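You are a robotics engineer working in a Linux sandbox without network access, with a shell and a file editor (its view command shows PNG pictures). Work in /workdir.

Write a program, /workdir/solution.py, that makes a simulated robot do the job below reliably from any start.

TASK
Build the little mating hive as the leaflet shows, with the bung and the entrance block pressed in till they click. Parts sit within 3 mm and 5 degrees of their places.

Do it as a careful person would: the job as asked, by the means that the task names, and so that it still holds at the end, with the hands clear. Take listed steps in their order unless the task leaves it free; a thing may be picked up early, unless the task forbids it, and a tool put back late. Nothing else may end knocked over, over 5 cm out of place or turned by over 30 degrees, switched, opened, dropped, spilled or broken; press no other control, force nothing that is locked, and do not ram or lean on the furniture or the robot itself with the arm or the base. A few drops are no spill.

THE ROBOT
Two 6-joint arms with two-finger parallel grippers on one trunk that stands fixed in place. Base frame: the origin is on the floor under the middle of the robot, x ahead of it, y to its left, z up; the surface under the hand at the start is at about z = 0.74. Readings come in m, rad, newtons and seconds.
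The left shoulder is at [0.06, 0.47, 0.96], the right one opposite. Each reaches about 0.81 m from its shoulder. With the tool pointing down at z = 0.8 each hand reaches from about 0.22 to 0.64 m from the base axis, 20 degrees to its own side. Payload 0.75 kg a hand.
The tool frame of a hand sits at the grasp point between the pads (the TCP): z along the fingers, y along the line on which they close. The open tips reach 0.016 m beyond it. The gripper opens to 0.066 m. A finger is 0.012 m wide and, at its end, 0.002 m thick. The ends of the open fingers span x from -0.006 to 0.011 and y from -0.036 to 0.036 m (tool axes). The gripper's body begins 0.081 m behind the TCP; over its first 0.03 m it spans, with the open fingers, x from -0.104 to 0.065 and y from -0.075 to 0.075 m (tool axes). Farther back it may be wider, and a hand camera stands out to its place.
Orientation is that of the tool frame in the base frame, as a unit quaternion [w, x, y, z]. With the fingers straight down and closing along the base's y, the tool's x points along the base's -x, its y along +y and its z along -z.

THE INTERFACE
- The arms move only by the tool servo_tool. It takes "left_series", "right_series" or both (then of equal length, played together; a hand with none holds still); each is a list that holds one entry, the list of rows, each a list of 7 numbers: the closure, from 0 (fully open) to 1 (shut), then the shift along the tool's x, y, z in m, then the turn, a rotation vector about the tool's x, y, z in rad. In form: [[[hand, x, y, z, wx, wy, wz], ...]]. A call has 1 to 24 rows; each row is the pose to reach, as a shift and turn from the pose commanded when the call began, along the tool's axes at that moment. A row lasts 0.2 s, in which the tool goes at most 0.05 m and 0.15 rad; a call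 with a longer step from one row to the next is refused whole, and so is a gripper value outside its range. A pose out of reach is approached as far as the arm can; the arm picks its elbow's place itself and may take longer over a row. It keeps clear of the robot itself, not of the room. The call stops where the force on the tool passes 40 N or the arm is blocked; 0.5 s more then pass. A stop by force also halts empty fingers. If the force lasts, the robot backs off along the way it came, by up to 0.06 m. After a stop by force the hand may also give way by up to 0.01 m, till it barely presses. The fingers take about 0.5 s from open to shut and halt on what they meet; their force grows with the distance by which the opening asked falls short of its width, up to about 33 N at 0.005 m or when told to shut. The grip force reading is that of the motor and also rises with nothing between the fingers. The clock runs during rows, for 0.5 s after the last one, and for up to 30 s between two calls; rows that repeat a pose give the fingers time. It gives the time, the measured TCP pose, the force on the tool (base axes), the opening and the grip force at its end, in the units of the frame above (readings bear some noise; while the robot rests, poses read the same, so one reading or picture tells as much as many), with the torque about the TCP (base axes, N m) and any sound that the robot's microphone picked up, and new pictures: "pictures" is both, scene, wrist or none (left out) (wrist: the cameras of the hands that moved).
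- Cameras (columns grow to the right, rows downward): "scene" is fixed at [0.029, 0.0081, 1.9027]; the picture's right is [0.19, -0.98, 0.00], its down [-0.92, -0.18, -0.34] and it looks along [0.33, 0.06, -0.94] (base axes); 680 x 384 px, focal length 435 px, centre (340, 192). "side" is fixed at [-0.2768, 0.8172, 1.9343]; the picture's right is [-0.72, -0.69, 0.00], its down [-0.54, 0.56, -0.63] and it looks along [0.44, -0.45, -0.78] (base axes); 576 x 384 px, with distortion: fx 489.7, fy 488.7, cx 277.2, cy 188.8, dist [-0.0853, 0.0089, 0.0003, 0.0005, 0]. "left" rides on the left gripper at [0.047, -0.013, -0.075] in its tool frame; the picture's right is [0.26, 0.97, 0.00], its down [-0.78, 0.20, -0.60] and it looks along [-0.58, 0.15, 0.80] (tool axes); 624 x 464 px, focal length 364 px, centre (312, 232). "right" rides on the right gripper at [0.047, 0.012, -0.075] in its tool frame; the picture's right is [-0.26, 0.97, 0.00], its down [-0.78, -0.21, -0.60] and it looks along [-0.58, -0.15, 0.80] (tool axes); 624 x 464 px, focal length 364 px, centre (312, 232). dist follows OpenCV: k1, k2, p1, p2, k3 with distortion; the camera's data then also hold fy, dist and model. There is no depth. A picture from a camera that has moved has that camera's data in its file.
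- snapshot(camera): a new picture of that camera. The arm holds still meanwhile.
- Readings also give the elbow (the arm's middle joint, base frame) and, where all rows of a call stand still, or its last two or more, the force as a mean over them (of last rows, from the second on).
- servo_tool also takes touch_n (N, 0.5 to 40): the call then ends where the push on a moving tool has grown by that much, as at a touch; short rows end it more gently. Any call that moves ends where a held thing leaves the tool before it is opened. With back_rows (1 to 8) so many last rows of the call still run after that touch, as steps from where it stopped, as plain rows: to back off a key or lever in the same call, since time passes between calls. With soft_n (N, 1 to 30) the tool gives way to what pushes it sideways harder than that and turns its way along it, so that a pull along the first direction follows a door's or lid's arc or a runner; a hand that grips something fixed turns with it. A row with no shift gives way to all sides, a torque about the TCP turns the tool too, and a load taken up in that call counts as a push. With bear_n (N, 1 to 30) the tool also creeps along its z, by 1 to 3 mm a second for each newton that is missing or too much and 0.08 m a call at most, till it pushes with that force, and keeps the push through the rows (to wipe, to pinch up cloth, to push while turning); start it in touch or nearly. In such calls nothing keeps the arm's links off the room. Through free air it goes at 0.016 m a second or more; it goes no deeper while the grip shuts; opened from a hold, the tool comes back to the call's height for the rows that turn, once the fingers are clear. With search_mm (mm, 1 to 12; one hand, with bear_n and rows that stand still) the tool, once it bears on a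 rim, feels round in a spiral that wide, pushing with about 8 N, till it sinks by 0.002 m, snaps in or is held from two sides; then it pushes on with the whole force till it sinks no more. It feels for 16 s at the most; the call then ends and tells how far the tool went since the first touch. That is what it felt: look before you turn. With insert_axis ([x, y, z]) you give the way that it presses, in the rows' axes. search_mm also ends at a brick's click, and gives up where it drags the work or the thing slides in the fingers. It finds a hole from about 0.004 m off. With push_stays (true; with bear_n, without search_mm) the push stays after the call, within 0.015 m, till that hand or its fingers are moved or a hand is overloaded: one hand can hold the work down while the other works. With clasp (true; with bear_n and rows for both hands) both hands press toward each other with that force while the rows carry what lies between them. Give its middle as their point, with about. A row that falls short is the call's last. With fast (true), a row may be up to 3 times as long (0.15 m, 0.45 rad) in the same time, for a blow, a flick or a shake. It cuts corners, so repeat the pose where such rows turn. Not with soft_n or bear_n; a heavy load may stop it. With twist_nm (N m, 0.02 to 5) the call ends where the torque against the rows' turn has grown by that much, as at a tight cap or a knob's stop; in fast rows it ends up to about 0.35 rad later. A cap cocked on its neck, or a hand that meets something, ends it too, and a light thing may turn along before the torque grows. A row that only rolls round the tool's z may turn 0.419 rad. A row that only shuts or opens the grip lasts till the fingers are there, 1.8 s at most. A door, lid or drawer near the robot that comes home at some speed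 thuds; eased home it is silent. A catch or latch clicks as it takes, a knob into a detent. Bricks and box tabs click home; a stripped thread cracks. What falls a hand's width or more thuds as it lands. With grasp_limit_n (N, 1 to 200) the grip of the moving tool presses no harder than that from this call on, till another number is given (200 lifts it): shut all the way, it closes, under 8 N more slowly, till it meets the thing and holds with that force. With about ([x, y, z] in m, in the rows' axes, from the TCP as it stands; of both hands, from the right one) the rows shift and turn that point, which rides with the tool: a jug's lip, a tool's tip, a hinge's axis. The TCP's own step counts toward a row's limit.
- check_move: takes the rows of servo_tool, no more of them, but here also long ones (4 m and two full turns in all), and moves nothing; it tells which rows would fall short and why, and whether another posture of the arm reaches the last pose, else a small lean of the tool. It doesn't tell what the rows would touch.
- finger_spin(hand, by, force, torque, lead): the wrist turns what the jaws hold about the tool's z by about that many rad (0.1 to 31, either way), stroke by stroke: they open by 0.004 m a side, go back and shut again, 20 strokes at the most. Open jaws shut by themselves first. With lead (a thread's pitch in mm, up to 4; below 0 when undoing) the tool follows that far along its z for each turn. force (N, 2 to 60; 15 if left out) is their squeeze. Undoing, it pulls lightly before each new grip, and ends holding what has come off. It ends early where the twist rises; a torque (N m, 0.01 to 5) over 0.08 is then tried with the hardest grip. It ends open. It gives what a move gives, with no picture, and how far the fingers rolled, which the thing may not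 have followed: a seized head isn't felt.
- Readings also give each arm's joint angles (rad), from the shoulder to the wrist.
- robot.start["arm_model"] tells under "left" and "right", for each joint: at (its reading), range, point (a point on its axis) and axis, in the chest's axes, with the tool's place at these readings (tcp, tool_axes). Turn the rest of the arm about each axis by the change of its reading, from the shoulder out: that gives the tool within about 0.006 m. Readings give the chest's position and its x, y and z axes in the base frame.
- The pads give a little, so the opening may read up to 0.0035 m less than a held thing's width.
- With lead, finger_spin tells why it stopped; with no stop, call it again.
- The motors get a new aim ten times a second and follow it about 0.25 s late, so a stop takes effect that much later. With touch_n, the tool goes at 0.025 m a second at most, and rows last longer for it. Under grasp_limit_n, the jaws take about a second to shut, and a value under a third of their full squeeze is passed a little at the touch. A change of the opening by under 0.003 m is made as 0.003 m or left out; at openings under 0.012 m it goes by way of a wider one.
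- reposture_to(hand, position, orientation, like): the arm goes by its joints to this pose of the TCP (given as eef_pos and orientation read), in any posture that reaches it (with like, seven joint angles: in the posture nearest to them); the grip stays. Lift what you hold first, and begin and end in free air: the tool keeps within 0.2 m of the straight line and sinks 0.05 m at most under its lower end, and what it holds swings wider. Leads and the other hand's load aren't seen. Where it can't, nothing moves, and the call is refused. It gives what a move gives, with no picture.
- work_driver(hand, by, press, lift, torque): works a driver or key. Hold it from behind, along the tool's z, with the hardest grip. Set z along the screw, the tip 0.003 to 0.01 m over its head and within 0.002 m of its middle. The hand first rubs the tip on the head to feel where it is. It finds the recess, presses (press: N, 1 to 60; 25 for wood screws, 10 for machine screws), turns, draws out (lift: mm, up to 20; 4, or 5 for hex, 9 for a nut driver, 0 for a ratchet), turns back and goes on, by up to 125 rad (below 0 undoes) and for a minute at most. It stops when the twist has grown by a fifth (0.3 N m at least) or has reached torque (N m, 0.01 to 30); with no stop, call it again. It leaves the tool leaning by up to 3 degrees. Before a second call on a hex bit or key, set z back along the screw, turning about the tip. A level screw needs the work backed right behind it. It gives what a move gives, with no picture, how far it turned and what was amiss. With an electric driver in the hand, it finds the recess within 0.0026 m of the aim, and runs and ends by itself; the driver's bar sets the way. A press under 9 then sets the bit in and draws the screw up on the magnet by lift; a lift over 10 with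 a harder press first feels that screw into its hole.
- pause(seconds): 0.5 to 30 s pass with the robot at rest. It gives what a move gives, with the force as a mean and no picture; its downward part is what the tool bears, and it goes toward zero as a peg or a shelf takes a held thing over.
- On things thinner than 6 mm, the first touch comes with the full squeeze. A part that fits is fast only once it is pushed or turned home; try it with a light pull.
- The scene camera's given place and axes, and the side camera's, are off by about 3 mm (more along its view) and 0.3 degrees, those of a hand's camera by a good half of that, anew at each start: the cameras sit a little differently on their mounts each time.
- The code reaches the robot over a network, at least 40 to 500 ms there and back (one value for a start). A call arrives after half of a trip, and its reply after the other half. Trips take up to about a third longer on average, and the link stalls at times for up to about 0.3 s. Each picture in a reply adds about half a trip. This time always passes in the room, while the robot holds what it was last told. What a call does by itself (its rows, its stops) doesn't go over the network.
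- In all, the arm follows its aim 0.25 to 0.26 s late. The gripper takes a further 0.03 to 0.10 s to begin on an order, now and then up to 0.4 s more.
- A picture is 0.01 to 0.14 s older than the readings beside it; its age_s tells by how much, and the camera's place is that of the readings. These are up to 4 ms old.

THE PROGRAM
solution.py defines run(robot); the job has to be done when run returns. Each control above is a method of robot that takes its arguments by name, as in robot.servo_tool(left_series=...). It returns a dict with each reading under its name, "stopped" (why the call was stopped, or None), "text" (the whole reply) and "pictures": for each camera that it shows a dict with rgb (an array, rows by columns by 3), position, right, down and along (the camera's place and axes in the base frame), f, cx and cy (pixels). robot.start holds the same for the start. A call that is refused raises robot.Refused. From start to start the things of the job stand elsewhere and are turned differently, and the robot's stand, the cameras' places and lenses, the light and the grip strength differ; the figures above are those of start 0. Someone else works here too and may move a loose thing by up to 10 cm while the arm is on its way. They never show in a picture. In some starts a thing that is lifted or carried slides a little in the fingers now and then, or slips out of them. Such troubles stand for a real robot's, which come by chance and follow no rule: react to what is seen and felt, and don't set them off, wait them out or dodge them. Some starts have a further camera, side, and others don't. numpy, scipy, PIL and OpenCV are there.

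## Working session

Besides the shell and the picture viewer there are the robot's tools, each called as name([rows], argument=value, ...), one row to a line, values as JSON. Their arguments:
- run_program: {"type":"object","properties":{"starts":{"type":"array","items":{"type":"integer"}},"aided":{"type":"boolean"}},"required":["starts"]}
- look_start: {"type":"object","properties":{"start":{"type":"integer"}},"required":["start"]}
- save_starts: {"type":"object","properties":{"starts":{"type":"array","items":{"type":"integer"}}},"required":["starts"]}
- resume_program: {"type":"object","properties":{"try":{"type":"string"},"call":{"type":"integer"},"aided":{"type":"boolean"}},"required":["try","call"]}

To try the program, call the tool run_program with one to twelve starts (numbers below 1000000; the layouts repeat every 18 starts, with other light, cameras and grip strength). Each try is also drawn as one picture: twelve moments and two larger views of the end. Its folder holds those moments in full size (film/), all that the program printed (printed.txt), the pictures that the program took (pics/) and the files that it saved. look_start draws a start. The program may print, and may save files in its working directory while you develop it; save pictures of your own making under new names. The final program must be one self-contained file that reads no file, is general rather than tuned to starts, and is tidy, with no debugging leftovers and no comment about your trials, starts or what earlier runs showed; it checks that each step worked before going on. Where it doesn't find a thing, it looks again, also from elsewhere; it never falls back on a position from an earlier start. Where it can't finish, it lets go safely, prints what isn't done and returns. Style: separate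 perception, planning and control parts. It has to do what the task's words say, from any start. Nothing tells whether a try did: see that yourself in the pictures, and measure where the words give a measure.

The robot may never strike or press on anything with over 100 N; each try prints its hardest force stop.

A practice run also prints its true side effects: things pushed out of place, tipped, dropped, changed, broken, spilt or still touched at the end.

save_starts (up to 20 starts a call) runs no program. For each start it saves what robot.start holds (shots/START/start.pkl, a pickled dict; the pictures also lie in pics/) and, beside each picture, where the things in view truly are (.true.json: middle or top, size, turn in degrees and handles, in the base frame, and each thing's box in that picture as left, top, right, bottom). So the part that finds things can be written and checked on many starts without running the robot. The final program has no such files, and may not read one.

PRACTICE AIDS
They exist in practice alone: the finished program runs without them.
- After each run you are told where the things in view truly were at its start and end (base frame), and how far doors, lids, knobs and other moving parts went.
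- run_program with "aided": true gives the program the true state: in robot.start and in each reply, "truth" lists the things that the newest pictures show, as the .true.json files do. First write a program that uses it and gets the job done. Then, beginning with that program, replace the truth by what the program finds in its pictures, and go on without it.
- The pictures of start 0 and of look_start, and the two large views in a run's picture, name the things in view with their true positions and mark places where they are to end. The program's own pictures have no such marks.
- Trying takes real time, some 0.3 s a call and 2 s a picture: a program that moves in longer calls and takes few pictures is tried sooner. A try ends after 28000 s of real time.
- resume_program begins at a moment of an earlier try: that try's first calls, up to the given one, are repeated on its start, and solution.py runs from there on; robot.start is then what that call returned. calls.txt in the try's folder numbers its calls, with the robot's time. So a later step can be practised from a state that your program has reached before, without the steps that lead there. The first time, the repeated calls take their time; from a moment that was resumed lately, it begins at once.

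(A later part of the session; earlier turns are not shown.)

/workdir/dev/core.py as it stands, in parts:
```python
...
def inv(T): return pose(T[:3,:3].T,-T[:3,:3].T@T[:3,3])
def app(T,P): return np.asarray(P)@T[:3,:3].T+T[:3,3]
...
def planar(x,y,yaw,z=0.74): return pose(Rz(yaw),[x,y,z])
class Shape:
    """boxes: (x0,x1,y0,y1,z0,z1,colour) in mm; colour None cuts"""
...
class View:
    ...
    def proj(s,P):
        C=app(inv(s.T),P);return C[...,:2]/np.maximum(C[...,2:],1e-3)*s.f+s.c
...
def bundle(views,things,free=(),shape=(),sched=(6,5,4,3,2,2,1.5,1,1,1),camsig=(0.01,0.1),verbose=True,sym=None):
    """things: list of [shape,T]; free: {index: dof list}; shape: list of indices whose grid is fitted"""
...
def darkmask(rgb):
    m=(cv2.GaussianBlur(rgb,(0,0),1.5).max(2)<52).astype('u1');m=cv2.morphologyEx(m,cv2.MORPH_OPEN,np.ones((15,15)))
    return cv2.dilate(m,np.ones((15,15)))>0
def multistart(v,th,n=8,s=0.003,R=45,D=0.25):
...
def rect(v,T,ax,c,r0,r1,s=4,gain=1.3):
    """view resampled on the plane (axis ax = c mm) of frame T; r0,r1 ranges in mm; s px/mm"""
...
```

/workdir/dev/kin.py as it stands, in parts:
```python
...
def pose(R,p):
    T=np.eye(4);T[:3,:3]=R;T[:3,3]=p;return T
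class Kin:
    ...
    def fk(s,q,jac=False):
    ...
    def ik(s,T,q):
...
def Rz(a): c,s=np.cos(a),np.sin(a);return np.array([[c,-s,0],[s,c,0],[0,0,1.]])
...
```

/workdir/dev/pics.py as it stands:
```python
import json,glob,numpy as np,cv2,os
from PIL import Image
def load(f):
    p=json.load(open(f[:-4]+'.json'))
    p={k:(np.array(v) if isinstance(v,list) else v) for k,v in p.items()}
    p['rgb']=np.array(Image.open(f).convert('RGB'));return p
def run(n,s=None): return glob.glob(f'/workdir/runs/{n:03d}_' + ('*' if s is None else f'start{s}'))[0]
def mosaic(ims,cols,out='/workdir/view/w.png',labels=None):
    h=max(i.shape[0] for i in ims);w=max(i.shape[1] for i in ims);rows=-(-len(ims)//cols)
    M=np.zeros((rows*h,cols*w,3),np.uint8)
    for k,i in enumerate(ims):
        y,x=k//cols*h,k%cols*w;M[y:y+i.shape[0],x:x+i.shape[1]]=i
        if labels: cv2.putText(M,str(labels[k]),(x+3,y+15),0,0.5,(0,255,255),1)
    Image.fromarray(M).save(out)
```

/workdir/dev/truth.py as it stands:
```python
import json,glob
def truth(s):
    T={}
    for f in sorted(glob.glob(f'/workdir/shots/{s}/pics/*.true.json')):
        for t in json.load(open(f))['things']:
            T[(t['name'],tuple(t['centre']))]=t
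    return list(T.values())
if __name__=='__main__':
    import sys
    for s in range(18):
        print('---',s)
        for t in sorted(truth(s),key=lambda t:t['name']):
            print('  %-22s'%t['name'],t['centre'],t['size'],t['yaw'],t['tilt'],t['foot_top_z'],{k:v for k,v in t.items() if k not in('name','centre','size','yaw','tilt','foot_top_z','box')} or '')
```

View /workdir/view/w.png

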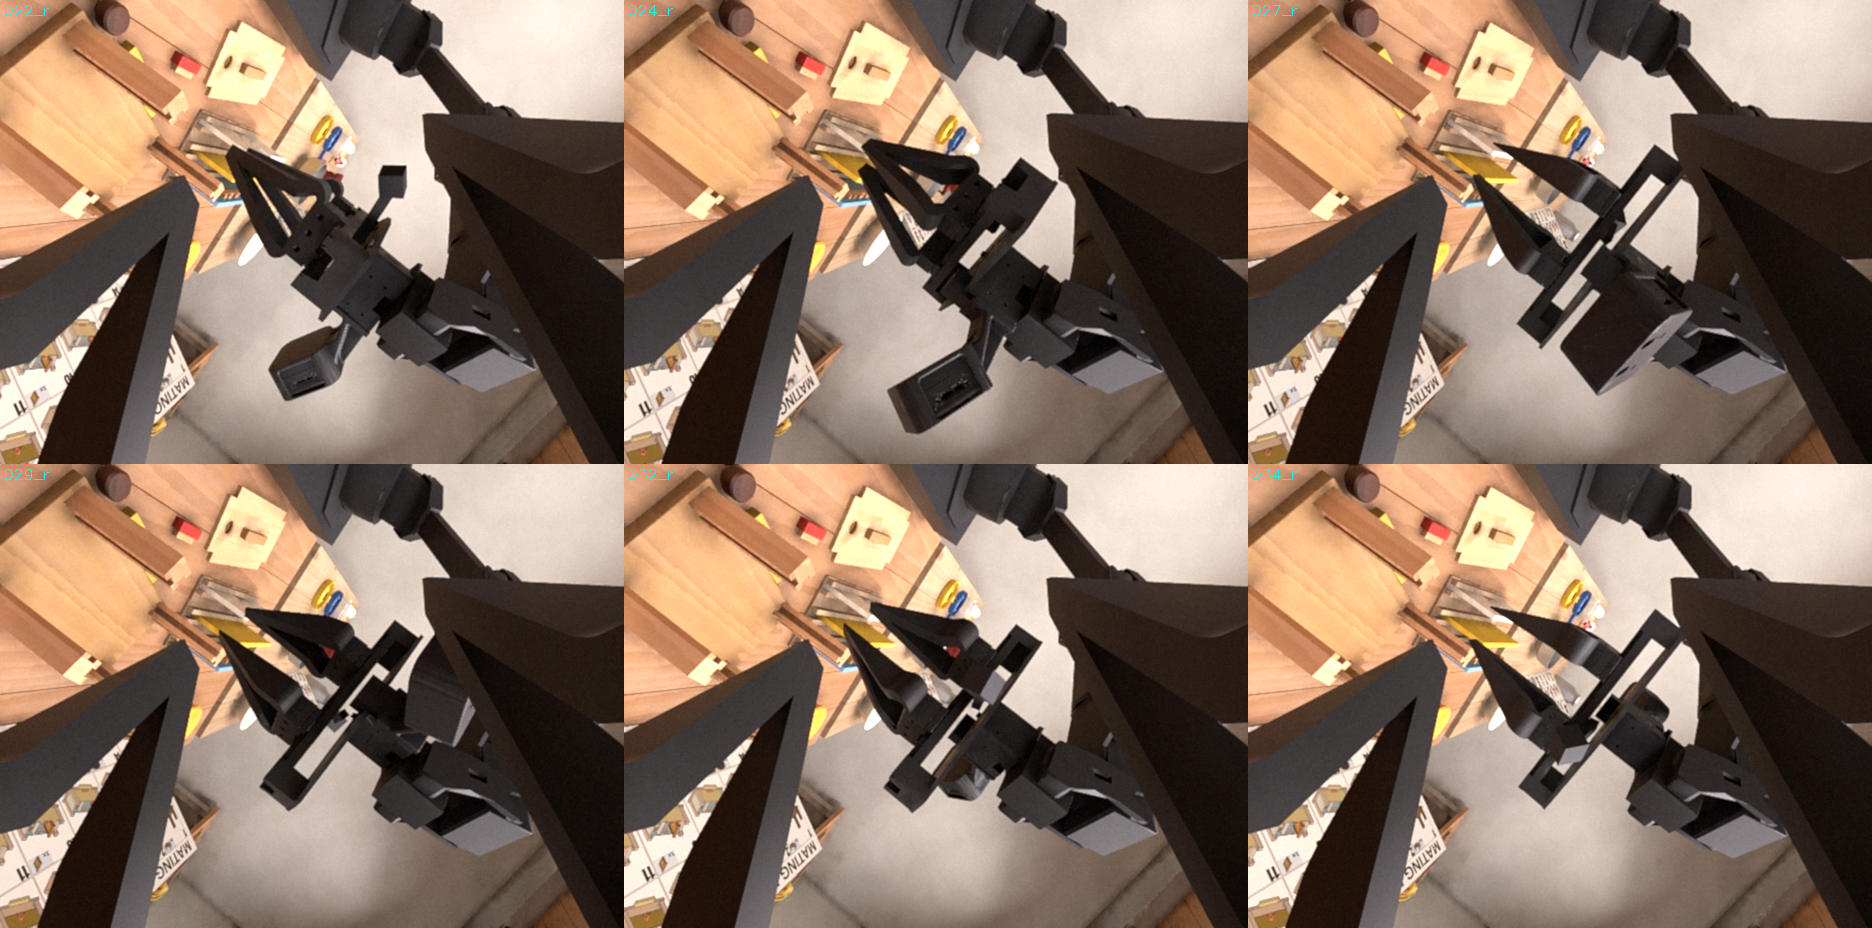

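```bash
cd /workdir
python3 - <<'E'
import sys; sys.path.insert(0,'dev')
from pics import *
from core import *
import pickle
LOG=pickle.load(open(run(8)+'/log.pkl','rb'))
def q2R(q): return Rot.from_quat(list(q[1:])+[q[0]]).as_matrix()
Ls=[l for l in LOG if l['h']=='left'][-6:]
fs=sorted(glob.glob(run(8)+'/pics/*right.png'))[-6:]
ims=[]
for k,ax in((0,1),(2,0),(5,0)):
    o=Ls[k]['o'];T=pose(q2R(o['left_orientation']),o['left_eef_pos'])
    v=View(load(fs[k]));print(app(inv(T),v.T[:3,3]))
    ims.append(rect(v,T,ax,0,(-120,100),(-220,40),s=3,gain=2.5))
mosaic(ims,3)
E
```

```text
[ 0.04564714 -0.24201748 -0.07948866]
[-0.24191758 -0.04960569 -0.08008408]
[ 0.24297643  0.04560027 -0.08126923]
```

View /workdir/view/w.png

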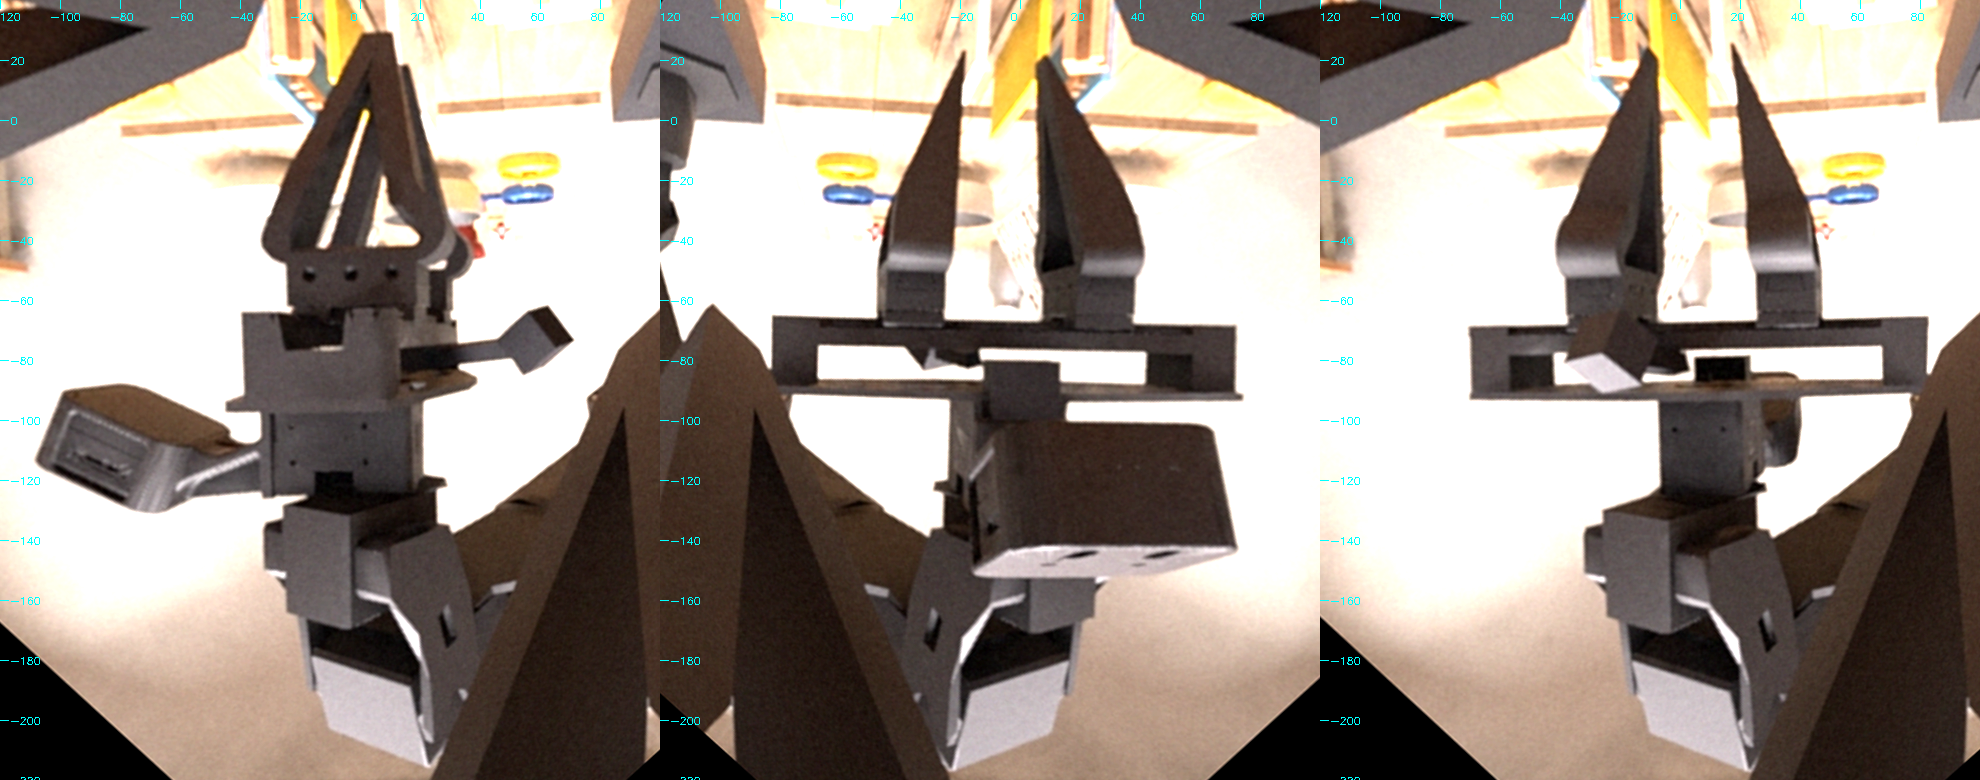

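```bash
cd /workdir
python3 - <<'E'
import sys; sys.path.insert(0,'dev')
from pics import *
import pickle
for s in (12,1):
    LOG=pickle.load(open(run(6,s)+'/log.pkl','rb'))
    print(len(LOG),sum(1 for l in LOG if isinstance(l,dict) and l['o'].get('pictures')),[l for l in LOG if not isinstance(l,dict)])
    print(len(glob.glob(run(6,s)+'/pics/*left.png')))
l=[l for l in LOG if isinstance(l,dict) and l['o'].get('pictures')]
print(l[0]['o'].keys(), l[0]['o']['pictures']['left'].keys())
for x in l: print(np.array(x['o']['left_joint angles'])[[0,1,3,4,5,6]])
E
```

```text
140 25 []
26
140 25 []
26
dict_keys(['stopped', 'text', 'time', 'left_eef_pos', 'left_orientation', 'left_ft_force', 'left_wrist_torque', 'left_width', 'left_finger_force', 'left_joint angles', 'left_elbow', 'right_eef_pos', 'right_orientation', 'right_ft_force', 'right_wrist_torque', 'right_width', 'right_finger_force', 'right_joint angles', 'right_elbow', "left joints allow a turn about the tool's z of", 'chest position', 'chest axes', 'truth', 'pictures']) dict_keys(['position', 'right', 'down', 'along', 'f', 'cx', 'cy', 'age_s', 'rgb'])
[ 0.661  0.195  1.567  0.033  1.435 -0.253]
[ 0.714  0.192  1.567  0.035  1.435 -0.257]
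[ 0.7    0.188  1.571  0.033  1.44  -0.257]
[ 0.639  0.188  1.569  0.035  1.44  -0.257]
[ 0.658  0.187  1.571  0.037  1.442 -0.257]
[ 0.66   0.209  1.573  0.035  1.44  -0.257]
[ 0.66   0.19   1.573  0.037  1.443 -0.258]
[ 0.66   0.134  1.573  0.037  1.443 -0.257]
[ 0.66   0.162  1.569  0.035  1.443 -0.257]
[ 0.66   0.164  1.628  0.037  1.438 -0.257]
[ 0.66   0.164  1.6    0.037  1.442 -0.257]
[ 0.66   0.164  1.546  0.035  1.442 -0.257]
[ 0.66   0.166  1.566  0.035  1.442 -0.257]
[ 0.66   0.166  1.573  0.091  1.438 -0.257]
[ 0.66   0.168  1.573  0.059  1.44  -0.255]
[ 0.66   0.168  1.571  0.005  1.442 -0.255]
[ 0.66   0.168  1.571  0.033  1.442 -0.255]
[ 0.661  0.168  1.571  0.035  1.499 -0.255]
[ 0.661  0.169  1.571  0.035  1.48  -0.255]
[ 0.661  0.169  1.569  0.035  1.417 -0.257]
[ 0.661  0.169  1.571  0.035  1.442 -0.257]
[ 0.661  0.169  1.569  0.033  1.442 -0.195]
[ 0.663  0.171  1.569  0.033  1.443 -0.222]
[ 0.663  0.171  1.569  0.033  1.445 -0.284]
[ 0.661  0.171  1.569  0.031  1.442 -0.26 ]
```

```bash
cd /workdir && cat > dev/shapes.py <<'E'
from core import *
def hive_boxes():
    b=[(-125,125,-78,78,0,15,'pine'),(-55,55,-108,-78,0,14,'yellow')]
    for x in(-1,1):
        for y in(-1,1):
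            for x0,x1,y0,y1 in((99,120.1,51.7,72.9),(94,99,64.9,72.9),(112.1,120.1,46.8,51.7),(94,101.9,46.8,51.7),(94,99,51.7,54.7)):
                b.append((x*x0,x*x1,y*y0,y*y1,15,140,'beech'))
    return b
def long_wall(side,colour):
    y0,y1=side*4.5,side*12.5
    b=[(-98,98,-4.5,4.5,0,100,colour),(-92,59,y0,y1,72,84,'beech')]
    return b+[(x0,x1,y0,y1,84,89.7,'beech') for x0,x1 in((-92,-87),(-69.3,-53.9),(-36.3,-20.9),(-3.3,12.3),(29.8,40.2),(53.9,59))]
def rack():
    return [(-122,122,-74,74,0,8,'grey')]+[(-121,121,y+s*5.5,y+s*14.7,8,22,'grey') for y in(-56,0,56) for s in(-1,1)]
def frame():
    return [(-8,8,-44,44,-90,-14,'beech'),(-8,8,-37,37,-83,-14,None),(-1.5,1.5,-37,37,-83,-14,'wax'),(-8,8,-54,54,-14,0,'beech')]
def excluder():
    return [(-2,2,-46,46,-97,-14,'steel'),(-6,6,-54,54,-14,0,'white')]
def holder():
    b=[(-118,118,-58,58,0,6,'grey')]
    for s in(-1,1):
        b+=[(-118,118,s*47,s*58,85,96,'grey')]+[(t*107,t*118,s*47,s*58,6,85,'grey') for t in(-1,1)]
    return b
def feeder(): return [(-20,20,-44,44,0,80,'green'),(-17.7,17.7,-41.7,41.7,30,80,None),(-17,17,-3,3,30,96,'green')]
def crown(): return [(-111,111,-45.5,45.5,0,8,'pine'),(-92.5,92.5,-64,64,0,8,'pine'),(-38,38,-8.6,8.6,8,22,'beech')]
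def roof(): return [(-128.5,128.5,-81.5,81.5,0,28.7,'red'),(-109.5,109.5,-9.4,9.4,28.7,46,'red')]
def block(): return [(-24,24,-16,0,0,16,'red'),(-19.7,19.7,0,9,4,12.2,'pine')]
E
cat > dev/an1.py <<'E'
import sys; sys.path.insert(0,'dev')
from pics import *
from shapes import *
from kin import *
import pickle
np.set_printoptions(suppress=True,linewidth=160,precision=1)
for s in (12,1):
    LOG=pickle.load(open(run(6,s)+'/log.pkl','rb'));st=pickle.load(open(f'shots/{s}/start.pkl','rb'));K=Kin(st,'left')
    l=[l for l in LOG if l['o'].get('pictures')]
    t=[t for t in l[0]['o']['truth'] if t['name']=='hive floor'][0]
    yaw=np.radians(t['yaw']);H=pose(Rz(yaw),np.array(t['centre'])+Rz(yaw)@[0,.015,-.07])
    th=[[Shape(hive_boxes()),H]];C=None
    for x in l:
        p=x['o']['pictures']['left'];v=View(p,darkmask(p['rgb']))
        if C is None: multistart(v,th)
        else: v.T=v.T0@C
        q=bundle([v],th,verbose=False);C=inv(v.T0)@v.T
        qq=np.array(x['o']['left_joint angles'])[K.use];T,J,_,_=K.fk(qq,True)
        X=inv(T)@v.T0;Tt=v.T@inv(X)
        e=np.r_[Tt[:3,3]-T[:3,3],Rot.from_matrix(Tt[:3,:3]@T[:3,:3].T).as_rotvec()]
        print(q,'q',(qq*1e3).round().astype(int),'e',e*1e3,'dq',np.linalg.solve(J,e)*1e3)
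E
python3 dev/an1.py
```

```text
[(385, 0.82)] q [ 709  257 1452   40 1473 -204] e [ -1.3   1.4   0.8 -31.3  22.5  52.7] dq [-19.4 -10.3  13.2  40.   -7.3  27.6]
[(412, 0.85)] q [ 763  257 1452   40 1471 -209] e [ -1.4   1.7   0.6 -29.1  24.   53.5] dq [-18.9 -11.1  14.9  39.1  -7.7  28.9]
[(404, 0.83)] q [ 745  257 1454   40 1471 -208] e [ -1.5   1.5   0.5 -29.7  23.2  53. ] dq [-18.6 -10.9  15.1  39.2  -8.4  28.7]
[(379, 0.88)] q [ 688  257 1454   38 1471 -208] e [ -1.5   1.5   0.3 -32.8  21.9  51.9] dq [-19.6 -11.3  16.1  40.7  -9.8  26.3]
[(384, 0.84)] q [ 703  258 1452   40 1473 -206] e [ -1.4   1.8   0.8 -31.4  22.6  52.9] dq [-20.  -11.2  14.7  40.2  -7.6  27.1]
[(400, 0.81)] q [ 707  297 1461   40 1464 -209] e [ -1.4   1.6   0.9 -30.5  21.5  55. ] dq [-19.6 -11.2  14.5  40.2  -7.9  27.6]
[(388, 0.82)] q [ 707  281 1456   40 1468 -208] e [ -1.3   1.6   0.6 -30.7  22.3  53.7] dq [-19.6 -10.7  14.7  40.1  -8.1  27.2]
[(378, 0.85)] q [ 707  223 1456   38 1470 -208] e [ -1.5   1.5   0.5 -32.1  24.1  51.4] dq [-19.6 -10.4  14.   40.5  -7.3  27.2]
[(383, 0.86)] q [ 707  243 1456   40 1468 -206] e [ -1.5   1.7   0.7 -32.2  23.1  52.2] dq [-19.7 -11.5  15.4  40.6  -8.3  27. ]
[(378, 0.85)] q [ 707  253 1510   40 1468 -206] e [ -1.3   1.3   0.9 -30.7  20.2  55.1] dq [-19.6 -10.9  13.4  39.7  -8.3  27.7]
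[(372, 0.85)] q [ 707  253 1482   38 1470 -208] e [ -1.5   1.6   0.6 -31.2  21.9  53.7] dq [-19.8 -11.3  15.1  40.2  -8.5  27.1]
[(391, 0.83)] q [ 705  255 1424   40 1470 -208] e [ -1.6   1.7   0.5 -31.   24.4  51.2] dq [-19.  -10.6  14.8  39.9  -6.8  27.7]
[(386, 0.83)] q [ 707  255 1449   42 1470 -204] e [ -1.2   1.7   0.8 -32.   22.5  52.4] dq [-20.  -11.   14.4  40.2  -8.2  26.8]
[(387, 0.83)] q [ 707  255 1457   93 1470 -206] e [ -1.1   1.4   1.2 -29.9  23.1  52.8] dq [-19.3 -10.9  14.   39.3  -7.5  27.5]
[(384, 0.83)] q [ 707  255 1456   68 1471 -206] e [ -1.4   1.4   0.9 -30.9  22.8  53.1] dq [-19.1 -11.   14.6  39.9  -8.2  28. ]
[(380, 0.84)] q [ 707  257 1454   10 1471 -208] e [ -1.5   1.6   0.4 -33.   22.3  52.6] dq [-19.9 -11.2  15.   41.   -8.6  27. ]
[(384, 0.84)] q [ 707  257 1456   35 1471 -208] e [ -1.3   1.5   0.7 -31.1  22.3  52.9] dq [-19.3 -10.3  13.5  39.8  -7.5  27.7]
[(357, 0.84)] q [ 707  255 1457   40 1525 -208] e [ -1.4   1.6   0.4 -31.3  20.4  53. ] dq [-20.1 -12.   16.6  40.1 -10.5  27. ]
[(365, 0.84)] q [ 705  257 1454   38 1506 -209] e [ -1.2   1.5   0.5 -31.3  21.8  52.9] dq [-20.2 -10.5  14.3  40.4  -8.6  26.8]
[(400, 0.84)] q [ 705  257 1454   38 1449 -209] e [ -1.5   1.8   0.8 -31.8  23.7  52.8] dq [-19.8 -11.2  14.4  40.5  -6.8  27.2]
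[(385, 0.84)] q [ 707  257 1456   38 1464 -208] e [ -1.3   1.6   0.7 -31.7  22.8  53.3] dq [-19.8 -10.7  14.3  40.4  -7.9  27.5]
[(372, 0.83)] q [ 709  257 1454   37 1475 -155] e [ -1.7   1.8   0.8 -30.8  22.1  52.5] dq [-19.2 -12.   15.7  39.5  -8.   27.5]
[(379, 0.82)] q [ 707  257 1454   40 1471 -178] e [ -1.5   1.8   1.  -31.1  22.9  52.7] dq [-19.8 -11.6  14.3  40.   -6.7  27.1]
[(385, 0.83)] q [ 707  257 1454   40 1473 -236] e [ -1.4   1.5   1.  -31.2  22.1  53.6] dq [-19.3 -11.   13.7  39.7  -7.2  28.5]
[(384, 0.85)] q [ 707  258 1452   40 1473 -211] e [ -1.3   1.6   0.6 -31.6  22.4  52.9] dq [-19.6 -10.9  14.8  40.2  -8.4  27.4]
[(323, 0.94)] q [ 661  195 1567   33 1435 -253] e [ -1.1   0.4   0.5 -14.7  -1.8 -42.8] dq [ -3.   -9.9  11.9   8.1 -10.9 -47.8]
[(358, 0.99)] q [ 714  192 1567   35 1435 -257] e [ -0.1   1.8   0.8 -15.6  -0.8 -38.7] dq [ -7.6 -10.7  12.3   9.  -10.6 -48.4]
[(349, 0.98)] q [ 700  188 1571   33 1440 -257] e [ -1.2   0.4   0.6 -15.6  -1.1 -43.3] dq [ -3.1 -10.4  12.1   8.6 -11.  -48.5]
[(348, 0.94)] q [ 639  188 1569   35 1440 -257] e [ -2.3  -1.3   0.4 -14.3  -2.1 -49.1] dq [  2.3  -9.3  11.5   7.8 -10.7 -48.7]
[(328, 0.65)] q [ 658  187 1571   37 1442 -257] e [ -1.9  -1.8   0.1 -17.2  -0.9 -44.1] dq [  1.1  -7.8  10.4  10.7 -12.2 -45.5]
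[(333, 0.95)] q [ 660  209 1573   35 1440 -257] e [ -1.3   0.3   2.  -18.5  -3.5 -43.5] dq [ -3.  -13.5  11.6   8.8 -10.6 -48.9]
[(324, 0.96)] q [ 660  190 1573   37 1443 -258] e [ -1.1   0.6  -0.7 -12.8   1.5 -42.9] dq [ -3.6  -7.1  12.1   8.2  -9.9 -48.5]
[(312, 0.96)] q [ 660  134 1573   37 1443 -257] e [ -0.7   0.4  -1.6 -10.1   1.  -43.3] dq [ -3.9  -4.5  11.4   8.3 -10.6 -48.7]
[(321, 0.95)] q [ 660  162 1569   35 1443 -257] e [ -1.1   0.5   0.4 -13.9  -2.7 -43. ] dq [ -3.2 -10.   12.1   8.  -11.1 -47.9]
[(339, 0.96)] q [ 660  164 1628   37 1438 -257] e [ -0.6   0.1   1.2 -17.1  -3.4 -42.9] dq [ -3.1 -10.    9.2   7.4 -10.5 -48.2]
[(324, 0.96)] q [ 660  164 1600   37 1442 -257] e [ -1.5   0.6   0.3 -13.8  -0.7 -43.3] dq [ -2.7 -10.   12.6   7.6  -9.9 -48. ]
[(321, 0.95)] q [ 660  164 1546   35 1442 -257] e [ -2.    1.   -1.2 -10.6   1.1 -42.8] dq [ -3.1  -9.5  17.1   8.7 -11.6 -47.5]
[(322, 0.95)] q [ 660  166 1566   35 1442 -257] e [ -1.2   0.5   0.4 -13.9  -2.1 -43.5] dq [ -3.2 -10.   12.2   8.3 -10.7 -48.5]
[(339, 0.96)] q [ 660  166 1573   91 1438 -257] e [ -0.7   0.7   0.5 -12.5  -6.1 -43.4] dq [ -2.6  -9.   10.6   4.7  -9.8 -47.9]
[(332, 0.96)] q [ 660  168 1573   59 1440 -255] e [ -1.1   0.2   0.5 -15.7  -2.2 -43.3] dq [ -3.4  -9.4  11.4   9.4 -10.5 -49. ]
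[(348, 0.93)] q [ 660  168 1571    5 1442 -255] e [ -1.4  -0.2   0.4 -17.1   0.8 -42.9] dq [ -3.7  -9.8  11.8  12.3 -11.6 -48.7]
[(324, 0.95)] q [ 660  168 1571   33 1442 -255] e [ -0.9   0.6   0.5 -13.   -3.1 -43.4] dq [ -3.1  -9.7  11.5   6.7 -10.7 -48. ]
[(326, 0.95)] q [ 661  168 1571   35 1499 -255] e [ -0.   -0.5   0.4 -19.9  -6.7 -42.9] dq [ -2.7  -9.9  11.2   7.2 -17.1 -47.6]
[(325, 0.95)] q [ 661  169 1571   35 1480 -255] e [ -1.3   0.4   0.3 -15.1  -0.9 -43.5] dq [ -2.7  -9.9  12.4   7.8 -10.9 -48. ]
[(328, 0.95)] q [ 661  169 1569   35 1417 -257] e [ -1.9   1.1   0.4 -10.4   0.9 -43.3] dq [ -3.5 -10.1  12.8   8.3  -6.7 -48.4]
[(325, 0.95)] q [ 661  169 1571   35 1442 -257] e [ -1.    0.7   0.3 -14.1  -2.9 -43.2] dq [ -3.6 -10.4  13.2   7.6 -12.  -48.6]
[(351, 0.93)] q [ 661  169 1569   33 1442 -195] e [ -1.    0.3   0.5 -14.8  -1.9 -48.6] dq [ -3.3  -9.2  10.9   8.6 -10.5 -53.8]
[(332, 0.95)] q [ 663  171 1569   33 1443 -222] e [ -0.7   0.1   0.4 -15.8  -4.6 -40.3] dq [ -3.  -10.   12.3   7.9 -14.1 -45.2]
[(334, 0.95)] q [ 663  171 1569   33 1445 -284] e [ -1.    0.4   0.5 -14.1  -2.1 -40.6] dq [ -3.3  -9.7  11.7   8.  -10.8 -45.6]
[(326, 0.96)] q [ 661  171 1569   31 1442 -260] e [ -0.9   0.5   0.4 -14.3  -1.9 -43.5] dq [ -3.7  -9.5  11.4   8.4 -10.8 -49. ]
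```

```bash
cd /workdir && cat > dev/an2.py <<'E'
import sys; sys.path.insert(0,'dev')
from pics import *
from shapes import *
from kin import *
import pickle
np.set_printoptions(suppress=True,linewidth=180,precision=1)
LOG=pickle.load(open(run(5)+'/log.pkl','rb'));st=pickle.load(open(f'shots/12/start.pkl','rb'))
def P(x,y,yaw,off=(0,0,0),z=.74): return planar(x,y,np.radians(yaw),z)@sh(*off)
RK=P(.443,.469,-89,(0,-4,0));HO=P(.257,-.233,-91)
th=[[Shape(hive_boxes()),P(.487,.097,-76,(0,15,0))],[Shape(rack()),RK],[Shape(long_wall(1,'yellow')),RK@sh(0,0,8)],[Shape(long_wall(-1,'blue')),RK@sh(0,56,8)],
 [Shape([(-51,51,-4.5,4.5,0,100,'white')]),RK@sh(68,-56,8)],[Shape([(-51,51,-4.5,4.5,0,100,'white')]),RK@sh(-68,-56,8)],[Shape(crown()),P(.265,.419,-80)],[Shape(roof()),P(.471,-.211,-86)],
 [Shape(holder()),HO],[Shape(excluder()),HO@sh(94,0,110)]]+[[Shape(frame()),HO@sh(x,0,110)] for x in(47,0,-47,-94)]+[[Shape(feeder()),P(.25,-.048,-12)]]
out=[]
for h in('left','right'):
    K=Kin(st,h);C=np.eye(4)
    for x in LOG:
        if not isinstance(x,dict) or h not in (x['o'].get('pictures') or {}): continue
        p=x['o']['pictures'][h];v=View(p,darkmask(p['rgb']));v.T=v.T0@C
        q=multistart(v,th,n=2)
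        if q>0.6: C=inv(v.T0)@v.T
        qq=np.array(x['o'][h+'_joint angles'])[K.use];T,J,_,_=K.fk(qq,True)
        X=inv(T)@v.T0;Tt=v.T@inv(X)
        e=np.r_[Tt[:3,3]-T[:3,3],Rot.from_matrix(Tt[:3,:3]@T[:3,:3].T).as_rotvec()]
        print(h,q,'q',(qq*1e3).round().astype(int),'e',e*1e3,'dq',np.linalg.solve(J,e)*1e3,flush=True)
        out.append((h,q,qq,v))
pickle.dump((out,th),open('/tmp/an2.pkl','wb'))
E
time python3 dev/an2.py
```

```text
left 0.81 q [ 944  393 1342  -79 1400  632] e [ -2.7   3.4  -0.5 -29.9  29.3  51.9] dq [-17.1 -17.6  27.2  41.5 -14.4  29.2]
left 0.83 q [ 695  354 1426  -45 1401 -494] e [ -0.8   1.9   0.3 -34.4  19.3  56.1] dq [-20.  -10.1  13.   40.7  -9.   28. ]
left 0.84 q [ 1014   522  1182  -798  1351 -1740] e [ -1.5   2.1  -5.4 -42.1  18.1  34.7] dq [-8.6 -5.1 11.4 32.3 -7.6 38.7]
left 0.84 q [  424   414  1442   208  1325 -1150] e [  1.6   1.2   2.3 -33.3  14.5  60.1] dq [-20.   -6.    6.7  39.3  -7.   28.3]
left 0.77 q [1049  560 1143 -159 1300 1517] e [ -2.9   2.9  -1.9 -29.4  33.4  51. ] dq [-11.9 -16.   30.1  38.3 -17.4  37.7]
left 0.53 q [  710   679  1162  -634  1389 -1307] e [-0.1 -1.8 -0.6 -3.3  7.1 43.7] dq [ -0.1  25.6 -47.2  15.3  43.8  17.9]
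left 0.84 q [ 562  634 1171 -106 1435  -40] e [ -0.5   3.3  -0.5 -37.2  12.5  54.6] dq [-21.5 -11.5  18.7  41.4 -13.8  25.2]
left 0.69 q [ 817  634 1222 -356 1679 -735] e [  1.7   3.   -3.6 -29.5  24.7  52.3] dq [-26.7   7.2 -10.8  45.3   3.8  13.4]
left 0.83 q [ 745  499 1389    2 1421  986] e [ -3.4   3.2   0.2 -31.6  18.5  59.1] dq [-18.9 -21.3  34.3  42.5 -20.9  27.3]
left 0.81 q [ 545  524 1318  379 1414 1731] e [ -2.    1.1   3.9 -32.   20.6  60.2] dq [-16.6 -23.8  36.5  44.3 -22.6  25.5]
left 0.56 q [ 1061   878   764  -653  1377 -1070] e [-2.8 -1.5  1.1 -5.5  6.7 47.3] dq [  5.5  31.7 -66.9   8.1  58.4  21.3]
left 0.52 q [ 572  909  702  651 1183  735] e [  6.3   2.1   0.4 -32.8  44.6  52.8] dq [-16.2   9.1  -4.2  38.2  -9.1  39.3]
left 0.86 q [-391 -319 2452  641 1030 -370] e [  2.9   3.1   1.8 -42.6  -2.4  71.2] dq [-35.6   1.    7.6  46.9  -0.8  11.9]
left 0.88 q [-182  475 1354  463 1480 1901] e [  0.4   0.3   4.4 -41.1  -1.5  60.9] dq [-18.9 -14.1  21.3  47.7 -14.5  26.6]
left 0.9 q [-237  377 1644  494 1571  499] e [  1.1   1.3   3.3 -30.8   2.9  66.2] dq [-24.6  -9.6  16.4  44.5  -8.9  23.3]
left 0.86 q [ 382  380 1587 -129 1557 1100] e [ -4.3   0.3  -0.6 -34.2   0.1  63.3] dq [-20.7 -16.2  21.7  45.4 -14.5  29.1]
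left 0.76 q [-798  469 1979 1229 1567  848] e [  1.8   7.1   5.5 -31.8   6.4  64.5] dq [-20.5 -11.8  19.4  45.   -7.1  23.4]
left 0.8 q [  -7  332 1812  278 1134  -59] e [  0.9   2.1   1.1 -32.5   3.   75. ] dq [-24.9  -5.1  10.3  43.7  -8.7  25.4]
left 0.86 q [-209  316 1777  251 1192 -243] e [  1.1   2.4   0.9 -34.9  -4.1  72.1] dq [-26.1  -2.    6.2  44.7  -6.5  23.2]
left 0.78 q [-244  471 1642  597 1349  545] e [  1.9   2.6   3.4 -33.6   7.5  70.1] dq [-23.   -6.6  14.2  45.2  -7.2  25.3]
left 0.5 q [  28  271 1911  232  812 2536] e [ -0.3  -1.3   2.7 -32.7 -10.4  62.8] dq [ -7.9 -14.7  17.8  36.8 -20.   30.8]
left 0.85 q [-154  243 1911  199  836 2464] e [ -0.5  -0.3   1.3 -41.2 -12.9  73.7] dq [-15.3 -10.5  16.6  47.7 -17.3  30.1]
left 0.79 q [ 511  291 1957 -552  754 2433] e [ -5.4   4.4  -3.3 -46.8   5.9  68.7] dq [-16.8 -11.4  22.3  38.8 -17.5  38.1]
left 0.75 q [-607  314 2091 1131  744 2346] e [  1.1   5.7   4.4 -37.1  -7.9  81.1] dq [-13.5 -10.7  14.   53.4 -12.8  27.5]
left 0.54 q [ -230   -66  2662   916   414 -1028] e [ -1.7   5.4   4.3 -18.6  17.2 102.2] dq [-14.4 -28.6   6.9 -41.   -0.5 134.8]
left 0.75 q [-281 -250 2529  609 1223  415] e [  1.9  -1.1   1.2 -25.5  -0.2  76.2] dq [-28.8 -13.9  20.7  43.5 -11.4  17.6]
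left 0.85 q [-183   89 2196  606 1255 1251] e [  1.6  -1.1   3.2 -21.9   3.2  78.4] dq [-20.1 -17.4  21.5  45.3 -14.8  28.1]
left 0.92 q [ 796  140 1920   75 1419 1703] e [ -3.4   0.5  -0.3 -21.2  18.9  71.6] dq [-22.  -11.3  17.6  43.8 -10.5  30.2]
left 0.83 q [-1162   -68  2478   890  1265  1642] e [  3.1   4.9   4.  -31.1 -15.3  76.7] dq [-25.7  -4.8  10.7  48.6  -0.7  23.1]
left 0.75 q [ 396  347 2203  867  834  452] e [ 3.7  2.5  2.9  1.1 26.9 79.1] dq [-17.2  -9.8   8.7  22.6  -3.3  50.5]
left 0.82 q [  665   380  2012   -47   744 -2651] e [ -1.5  -2.9   4.   -3.1 -25.8  64.5] dq [ 16.1 -17.4  12.4 -21.3 -14.2  96.8]
left 0.68 q [  358   208  2300   447   684 -1707] e [  2.6   2.3   3.  -11.7  15.5  85.2] dq [-20.9  -8.7   2.9  25.5   3.8  46.5]
left 0.59 q [  562   -75  2779  1527   309 -1288] e [  6.2   3.   -1.9   4.3  24.3 103.7] dq [  4.    7.1  -4.1  34.1 -36.3  70.8]
left 0.92 q [ 750  494 1904  895  763  815] e [ 0.9  7.  -0.5 12.7 18.4 77. ] dq [ -9.1 -19.2  38.1  21.1 -32.   43. ]
left 0.56 q [  918   625  1536   -40   986 -2410] e [  8.8   4.3  13.7 -20.8  22.5  29.7] dq [-33.2 -21.6 -14.8  37.4  32.7 -25.5]
left 0.6 q [  791   400  1998   360   620 -1269] e [ 2.5 -2.5  4.9  3.5 22.5 88.1] dq [  0.1  -4.3 -16.3 -10.4  18.9 103.8]
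left 0.7 q [1089  258 2260 -229  246  696] e [  2.2  13.   -1.6 -15.4  31.4  71.8] dq [-29.2 -17.2  36.9  51.4 -19.2   3.7]
right 0.57 q [ 976  604 1335  468 1497  686] e [  3.1   0.2   1.9 -21.5  29.2 -51.2] dq [-14.3  11.9 -18.   21.3  22.4  45.2]
right 0.64 q [ 742  538 1569  902 1127 1925] e [  4.8  -1.7   3.6  -9.9  31.6 -44.9] dq [-12.3  -3.1  -2.8   9.2   5.9  45.4]
right 0.48 q [ 714  382 1857  880 1278 -176] e [  4.2   1.    4.5 -14.   39.3 -53. ] dq [-13.8   0.7  -5.7  21.8  11.5  49.6]
right 0.46 q [1396  375 1698 -307 1272  319] e [ -5.7  -2.4   2.    2.2  13.7 -54.3] dq [ 1.5 -4.9 -2.4 27.3 20.  39.7]
right 0.71 q [1072  206 1702 -300 1824 -675] e [ -3.7  -1.9  -1.7  -0.8  -3.7 -52.9] dq [-7.1  0.2  6.1 23.3  6.1 46.1]
right 0.75 q [  733   503  1326  -202  1833 -1918] e [ -3.2  -2.4   1.    0.8   0.6 -52.4] dq [-10.3  -8.    9.7  22.4   6.3  41.5]
right 0.57 q [  257  -195  2279   281  1309 -1306] e [ -0.9   2.    2.5  12.6  20.3 -57.7] dq [-14.4  -2.8  -0.3  27.4  10.7  34.7]
right 0.55 q [ 620 -379 2409  311 1171 -243] e [ -0.6   0.6   1.9   5.8  23.4 -51.3] dq [-14.6  -1.3  -1.6  20.3  10.1  31.7]
right 0.49 q [  -52   138  2337   476  1292 -1473] e [ -0.8  -1.8   7.1  -0.6  20.4 -66.4] dq [-28.9 -24.3   9.3  17.5  20.2  39.5]
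right 0.62 q [  490   452  1829   -12  1670 -1628] e [ -2.6   0.    3.6 -13.3   1.8 -55.5] dq [-12.8  -7.8   3.7  23.5  12.5  39.5]
right 0.57 q [  831   717  1337   -21  1906 -1620] e [ -2.1  -2.1   2.5 -15.9  -4.5 -52.1] dq [-11.   -7.1   9.   21.6   7.7  45.3]
right 0.59 q [ 1321   691  1215  -592  1635 -2529] e [  1.6  -8.2  -1.2  11.3   7.8 -58.5] dq [-17.3  -9.4  15.5  25.7   7.2  37.9]
right 0.73 q [  869   494  1346  -661  1597 -1169] e [ -2.8  -5.6  -2.   28.5  -4.1 -51.8] dq [-12.8 -12.8  17.8  26.3  -2.7  44.6]
right 0.55 q [   66   527  1417   353  1567 -1337] e [ -0.5   2.2   3.9  18.8  16.9 -51.8] dq [-9.8 -5.7  4.7 33.7  4.6 35.7]
right 0.55 q [ 565   54 2131  204  778   56] e [  1.6  -4.5   1.3  36.1  29.9 -61.5] dq [-35.7  -5.2   6.1  57.5   6.   -6.5]
right 0.43 q [ 133  506 1388  723 1101 2400] e [  1.1  -1.5   4.5  33.9  28.  -34. ] dq [-12.3   0.4  -4.5  29.7  14.7  27.7]
real	1m27.419s
user	1m26.305s
sys	0m1.352s
```

```bash
cd /workdir
cat > dev/an3.py <<'E'
import sys; sys.path.insert(0,'dev')
from pics import *
from core import *
from kin import *
import pickle
np.set_printoptions(suppress=True,linewidth=180,precision=3)
def q2R(q): return Rot.from_quat(list(q[1:])+[q[0]]).as_matrix()
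for n,s in((5,12),(6,12),(6,1),(7,12),(8,12)):
  LOG=[l for l in pickle.load(open(run(n,s)+'/log.pkl','rb')) if isinstance(l,dict)];st=pickle.load(open(f'shots/{s}/start.pkl','rb'))
  for h in('left','right'):
    K=Kin(st,h);E=[];TA=[]
    for l in LOG:
        if l['h']!=h or l['o']['stopped']: continue
        o=l['o'];q=np.array(o[h+'_joint angles'])[K.use];T,J,_,_=K.fk(q,True)
        qc,ok=K.ik(l['cmd'],q);qr,ok2=K.ik(pose(q2R(o[h+'_orientation']),o[h+'_eef_pos']),q)
        if not ok or q[2]<0.7: continue
        E.append(qc-qr);TA.append(J.T@np.r_[o[h+'_ft_force'],o[h+'_wrist_torque']])
    if len(E)<10: continue
    E=np.array(E);TA=np.array(TA);print(n,s,h,len(E))
    for j in range(6):
        a,b=np.polyfit(E[:,j],TA[:,j],1);print('   j',j,'kp %.1f b %.2f'%(-a,b),'res %.2f'%np.std(TA[:,j]-a*E[:,j]-b),'std e %.4f tau %.2f'%(E[:,j].std(),TA[:,j].std()),'e pct',np.percentile(E[:,j],[5,25,50,75,95])*1e3)
E
python3 dev/an3.py
```

```text
5 12 left 58
   j 0 kp -31.1 b -0.26 res 1.08 std e 0.0041 tau 1.09 e pct [-8.296 -1.588  0.553  2.895  7.199]
   j 1 kp 23.6 b 0.18 res 1.22 std e 0.0207 tau 1.31 e pct [-39.377 -30.461 -12.862   7.751  18.944]
   j 2 kp 223.3 b -0.45 res 2.86 std e 0.0098 tau 3.60 e pct [-16.164 -10.017  -0.046   5.599  13.018]
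   j 3 kp 6.8 b -0.04 res 0.44 std e 0.0105 tau 0.44 e pct [-28.563 -18.737 -11.647  -6.914  -0.013]
   j 4 kp 52.5 b -0.34 res 2.56 std e 0.0065 tau 2.58 e pct [-9.624 -4.068 -0.849  3.523 11.604]
   j 5 kp 0.4 b 0.02 res 0.05 std e 0.0114 tau 0.05 e pct [-9.52   0.881  6.19  12.301 20.695]
5 12 right 24
   j 0 kp 30.9 b 0.08 res 1.20 std e 0.0053 tau 1.21 e pct [-4.266 -1.814  0.79   2.266  7.045]
   j 1 kp 17.9 b 0.37 res 1.05 std e 0.0167 tau 1.10 e pct [-32.339 -24.616 -14.23    8.727  12.964]
   j 2 kp 272.4 b 0.04 res 2.86 std e 0.0096 tau 3.87 e pct [-14.052  -4.591   0.379   5.476  14.137]
   j 3 kp -5.3 b 0.06 res 0.47 std e 0.0064 tau 0.47 e pct [-10.689  -5.105  -2.395   2.994   9.727]
   j 4 kp 103.7 b -0.07 res 2.48 std e 0.0078 tau 2.61 e pct [-5.673 -2.066  1.55   8.274 15.93 ]
   j 5 kp 2.3 b 0.00 res 0.04 std e 0.0071 tau 0.05 e pct [-7.945 -4.596 -0.109  5.39  11.253]
6 12 left 139
   j 0 kp 2.5 b -0.00 res 0.25 std e 0.0014 tau 0.25 e pct [-2.443 -1.01  -0.489  0.241  2.273]
   j 1 kp 53.8 b -0.22 res 0.87 std e 0.0070 tau 0.95 e pct [-14.842  -5.602  -4.448  -2.925   5.227]
   j 2 kp 212.5 b 1.93 res 1.82 std e 0.0037 tau 1.98 e pct [-0.48   5.813  7.548  9.366 12.495]
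   j 3 kp 21.4 b -0.09 res 0.12 std e 0.0022 tau 0.13 e pct [-5.927 -4.805 -3.725 -2.897  0.821]
   j 4 kp 81.7 b -1.08 res 1.01 std e 0.0032 tau 1.05 e pct [-20.476 -18.333 -16.375 -13.889 -11.117]
   j 5 kp 4.0 b -0.00 res 0.03 std e 0.0025 tau 0.03 e pct [-3.61  -1.646 -0.232  0.822  4.598]
6 1 left 139
   j 0 kp 52.2 b -0.07 res 0.26 std e 0.0017 tau 0.27 e pct [-3.694 -1.856 -0.884 -0.309  2.625]
   j 1 kp 55.7 b -0.25 res 0.89 std e 0.0099 tau 1.04 e pct [-26.384  -5.082  -3.225  -0.549   4.982]
   j 2 kp 432.7 b 5.29 res 1.89 std e 0.0030 tau 2.29 e pct [ 5.402 11.519 12.678 13.446 14.963]
   j 3 kp 10.7 b -0.01 res 0.14 std e 0.0019 tau 0.14 e pct [0.927 2.223 3.083 4.09  6.835]
   j 4 kp 234.4 b -4.05 res 1.13 std e 0.0030 tau 1.34 e pct [-21.757 -18.588 -17.745 -15.614 -12.455]
   j 5 kp 4.7 b -0.01 res 0.03 std e 0.0026 tau 0.03 e pct [-4.515 -1.288 -0.293  0.666  2.809]
7 12 left 75
   j 0 kp 44.2 b 0.11 res 0.33 std e 0.0016 tau 0.34 e pct [-2.288 -0.631  0.68   1.33   2.953]
   j 1 kp 100.0 b -1.43 res 1.34 std e 0.0158 tau 2.07 e pct [-28.404 -23.996 -13.358   7.274  13.984]
   j 2 kp 220.6 b -0.63 res 1.41 std e 0.0077 tau 2.21 e pct [-12.795   5.281   7.468   9.354  14.493]
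   j 3 kp -15.5 b 0.06 res 0.11 std e 0.0016 tau 0.11 e pct [-6.032 -4.856 -4.008 -2.285 -1.329]
   j 4 kp -61.6 b -0.23 res 0.98 std e 0.0044 tau 1.01 e pct [-19.187 -16.271 -13.481 -11.674  -5.148]
   j 5 kp 0.6 b -0.01 res 0.02 std e 0.0026 tau 0.02 e pct [-3.795 -1.438  1.819  3.024  4.839]
```

```bash
cd /workdir && cat > dev/top.py <<'E'
import sys; sys.path.insert(0,'dev')
from pics import *
from core import *
from truth import truth
ims=[];S=0.42
for s in range(18):
    v=View(load(f'shots/{s}/pics/000_scene.png'))
    xs=np.arange(1000,100,-1/S);ys=np.arange(800,-650,-1/S)
    P=np.zeros((len(xs),len(ys),3));P[...,0]=xs[:,None];P[...,1]=ys[None];P[...,2]=740
    u=v.proj(P/1000).astype('f4');im=cv2.remap(v.rgb,u[...,0],u[...,1],cv2.INTER_LINEAR)
    px=lambda p:(int((800-p[1]*1000)*S),int((1000-p[0]*1000)*S))
    for t in truth(s):
        a=np.radians(t['yaw']);w,d=t['size'][0]/2,t['size'][1 if not t['tilt'] else 2]/2
        C=[np.array(t['centre'])+Rz(a)@[i*w,j*d,0] for i,j in((1,1),(1,-1),(-1,-1),(-1,1))]
        cv2.polylines(im,[np.array([px(c) for c in C])],True,(0,255,255),1)
    cv2.circle(im,px((0.06,0.47)),int(480*S),(0,255,0),1)
    for x in(0.2,0.3,0.4,0.5): cv2.line(im,px((x,-0.6)),px((x,-0.65)),(255,255,0))
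    ims.append(im)
mosaic(ims[:9],3,labels=list(range(9)));mosaic(ims[9:],3,out='view/w2.png',labels=list(range(9,18)))
E
python3 dev/top.py
```

```text
(no output)
```

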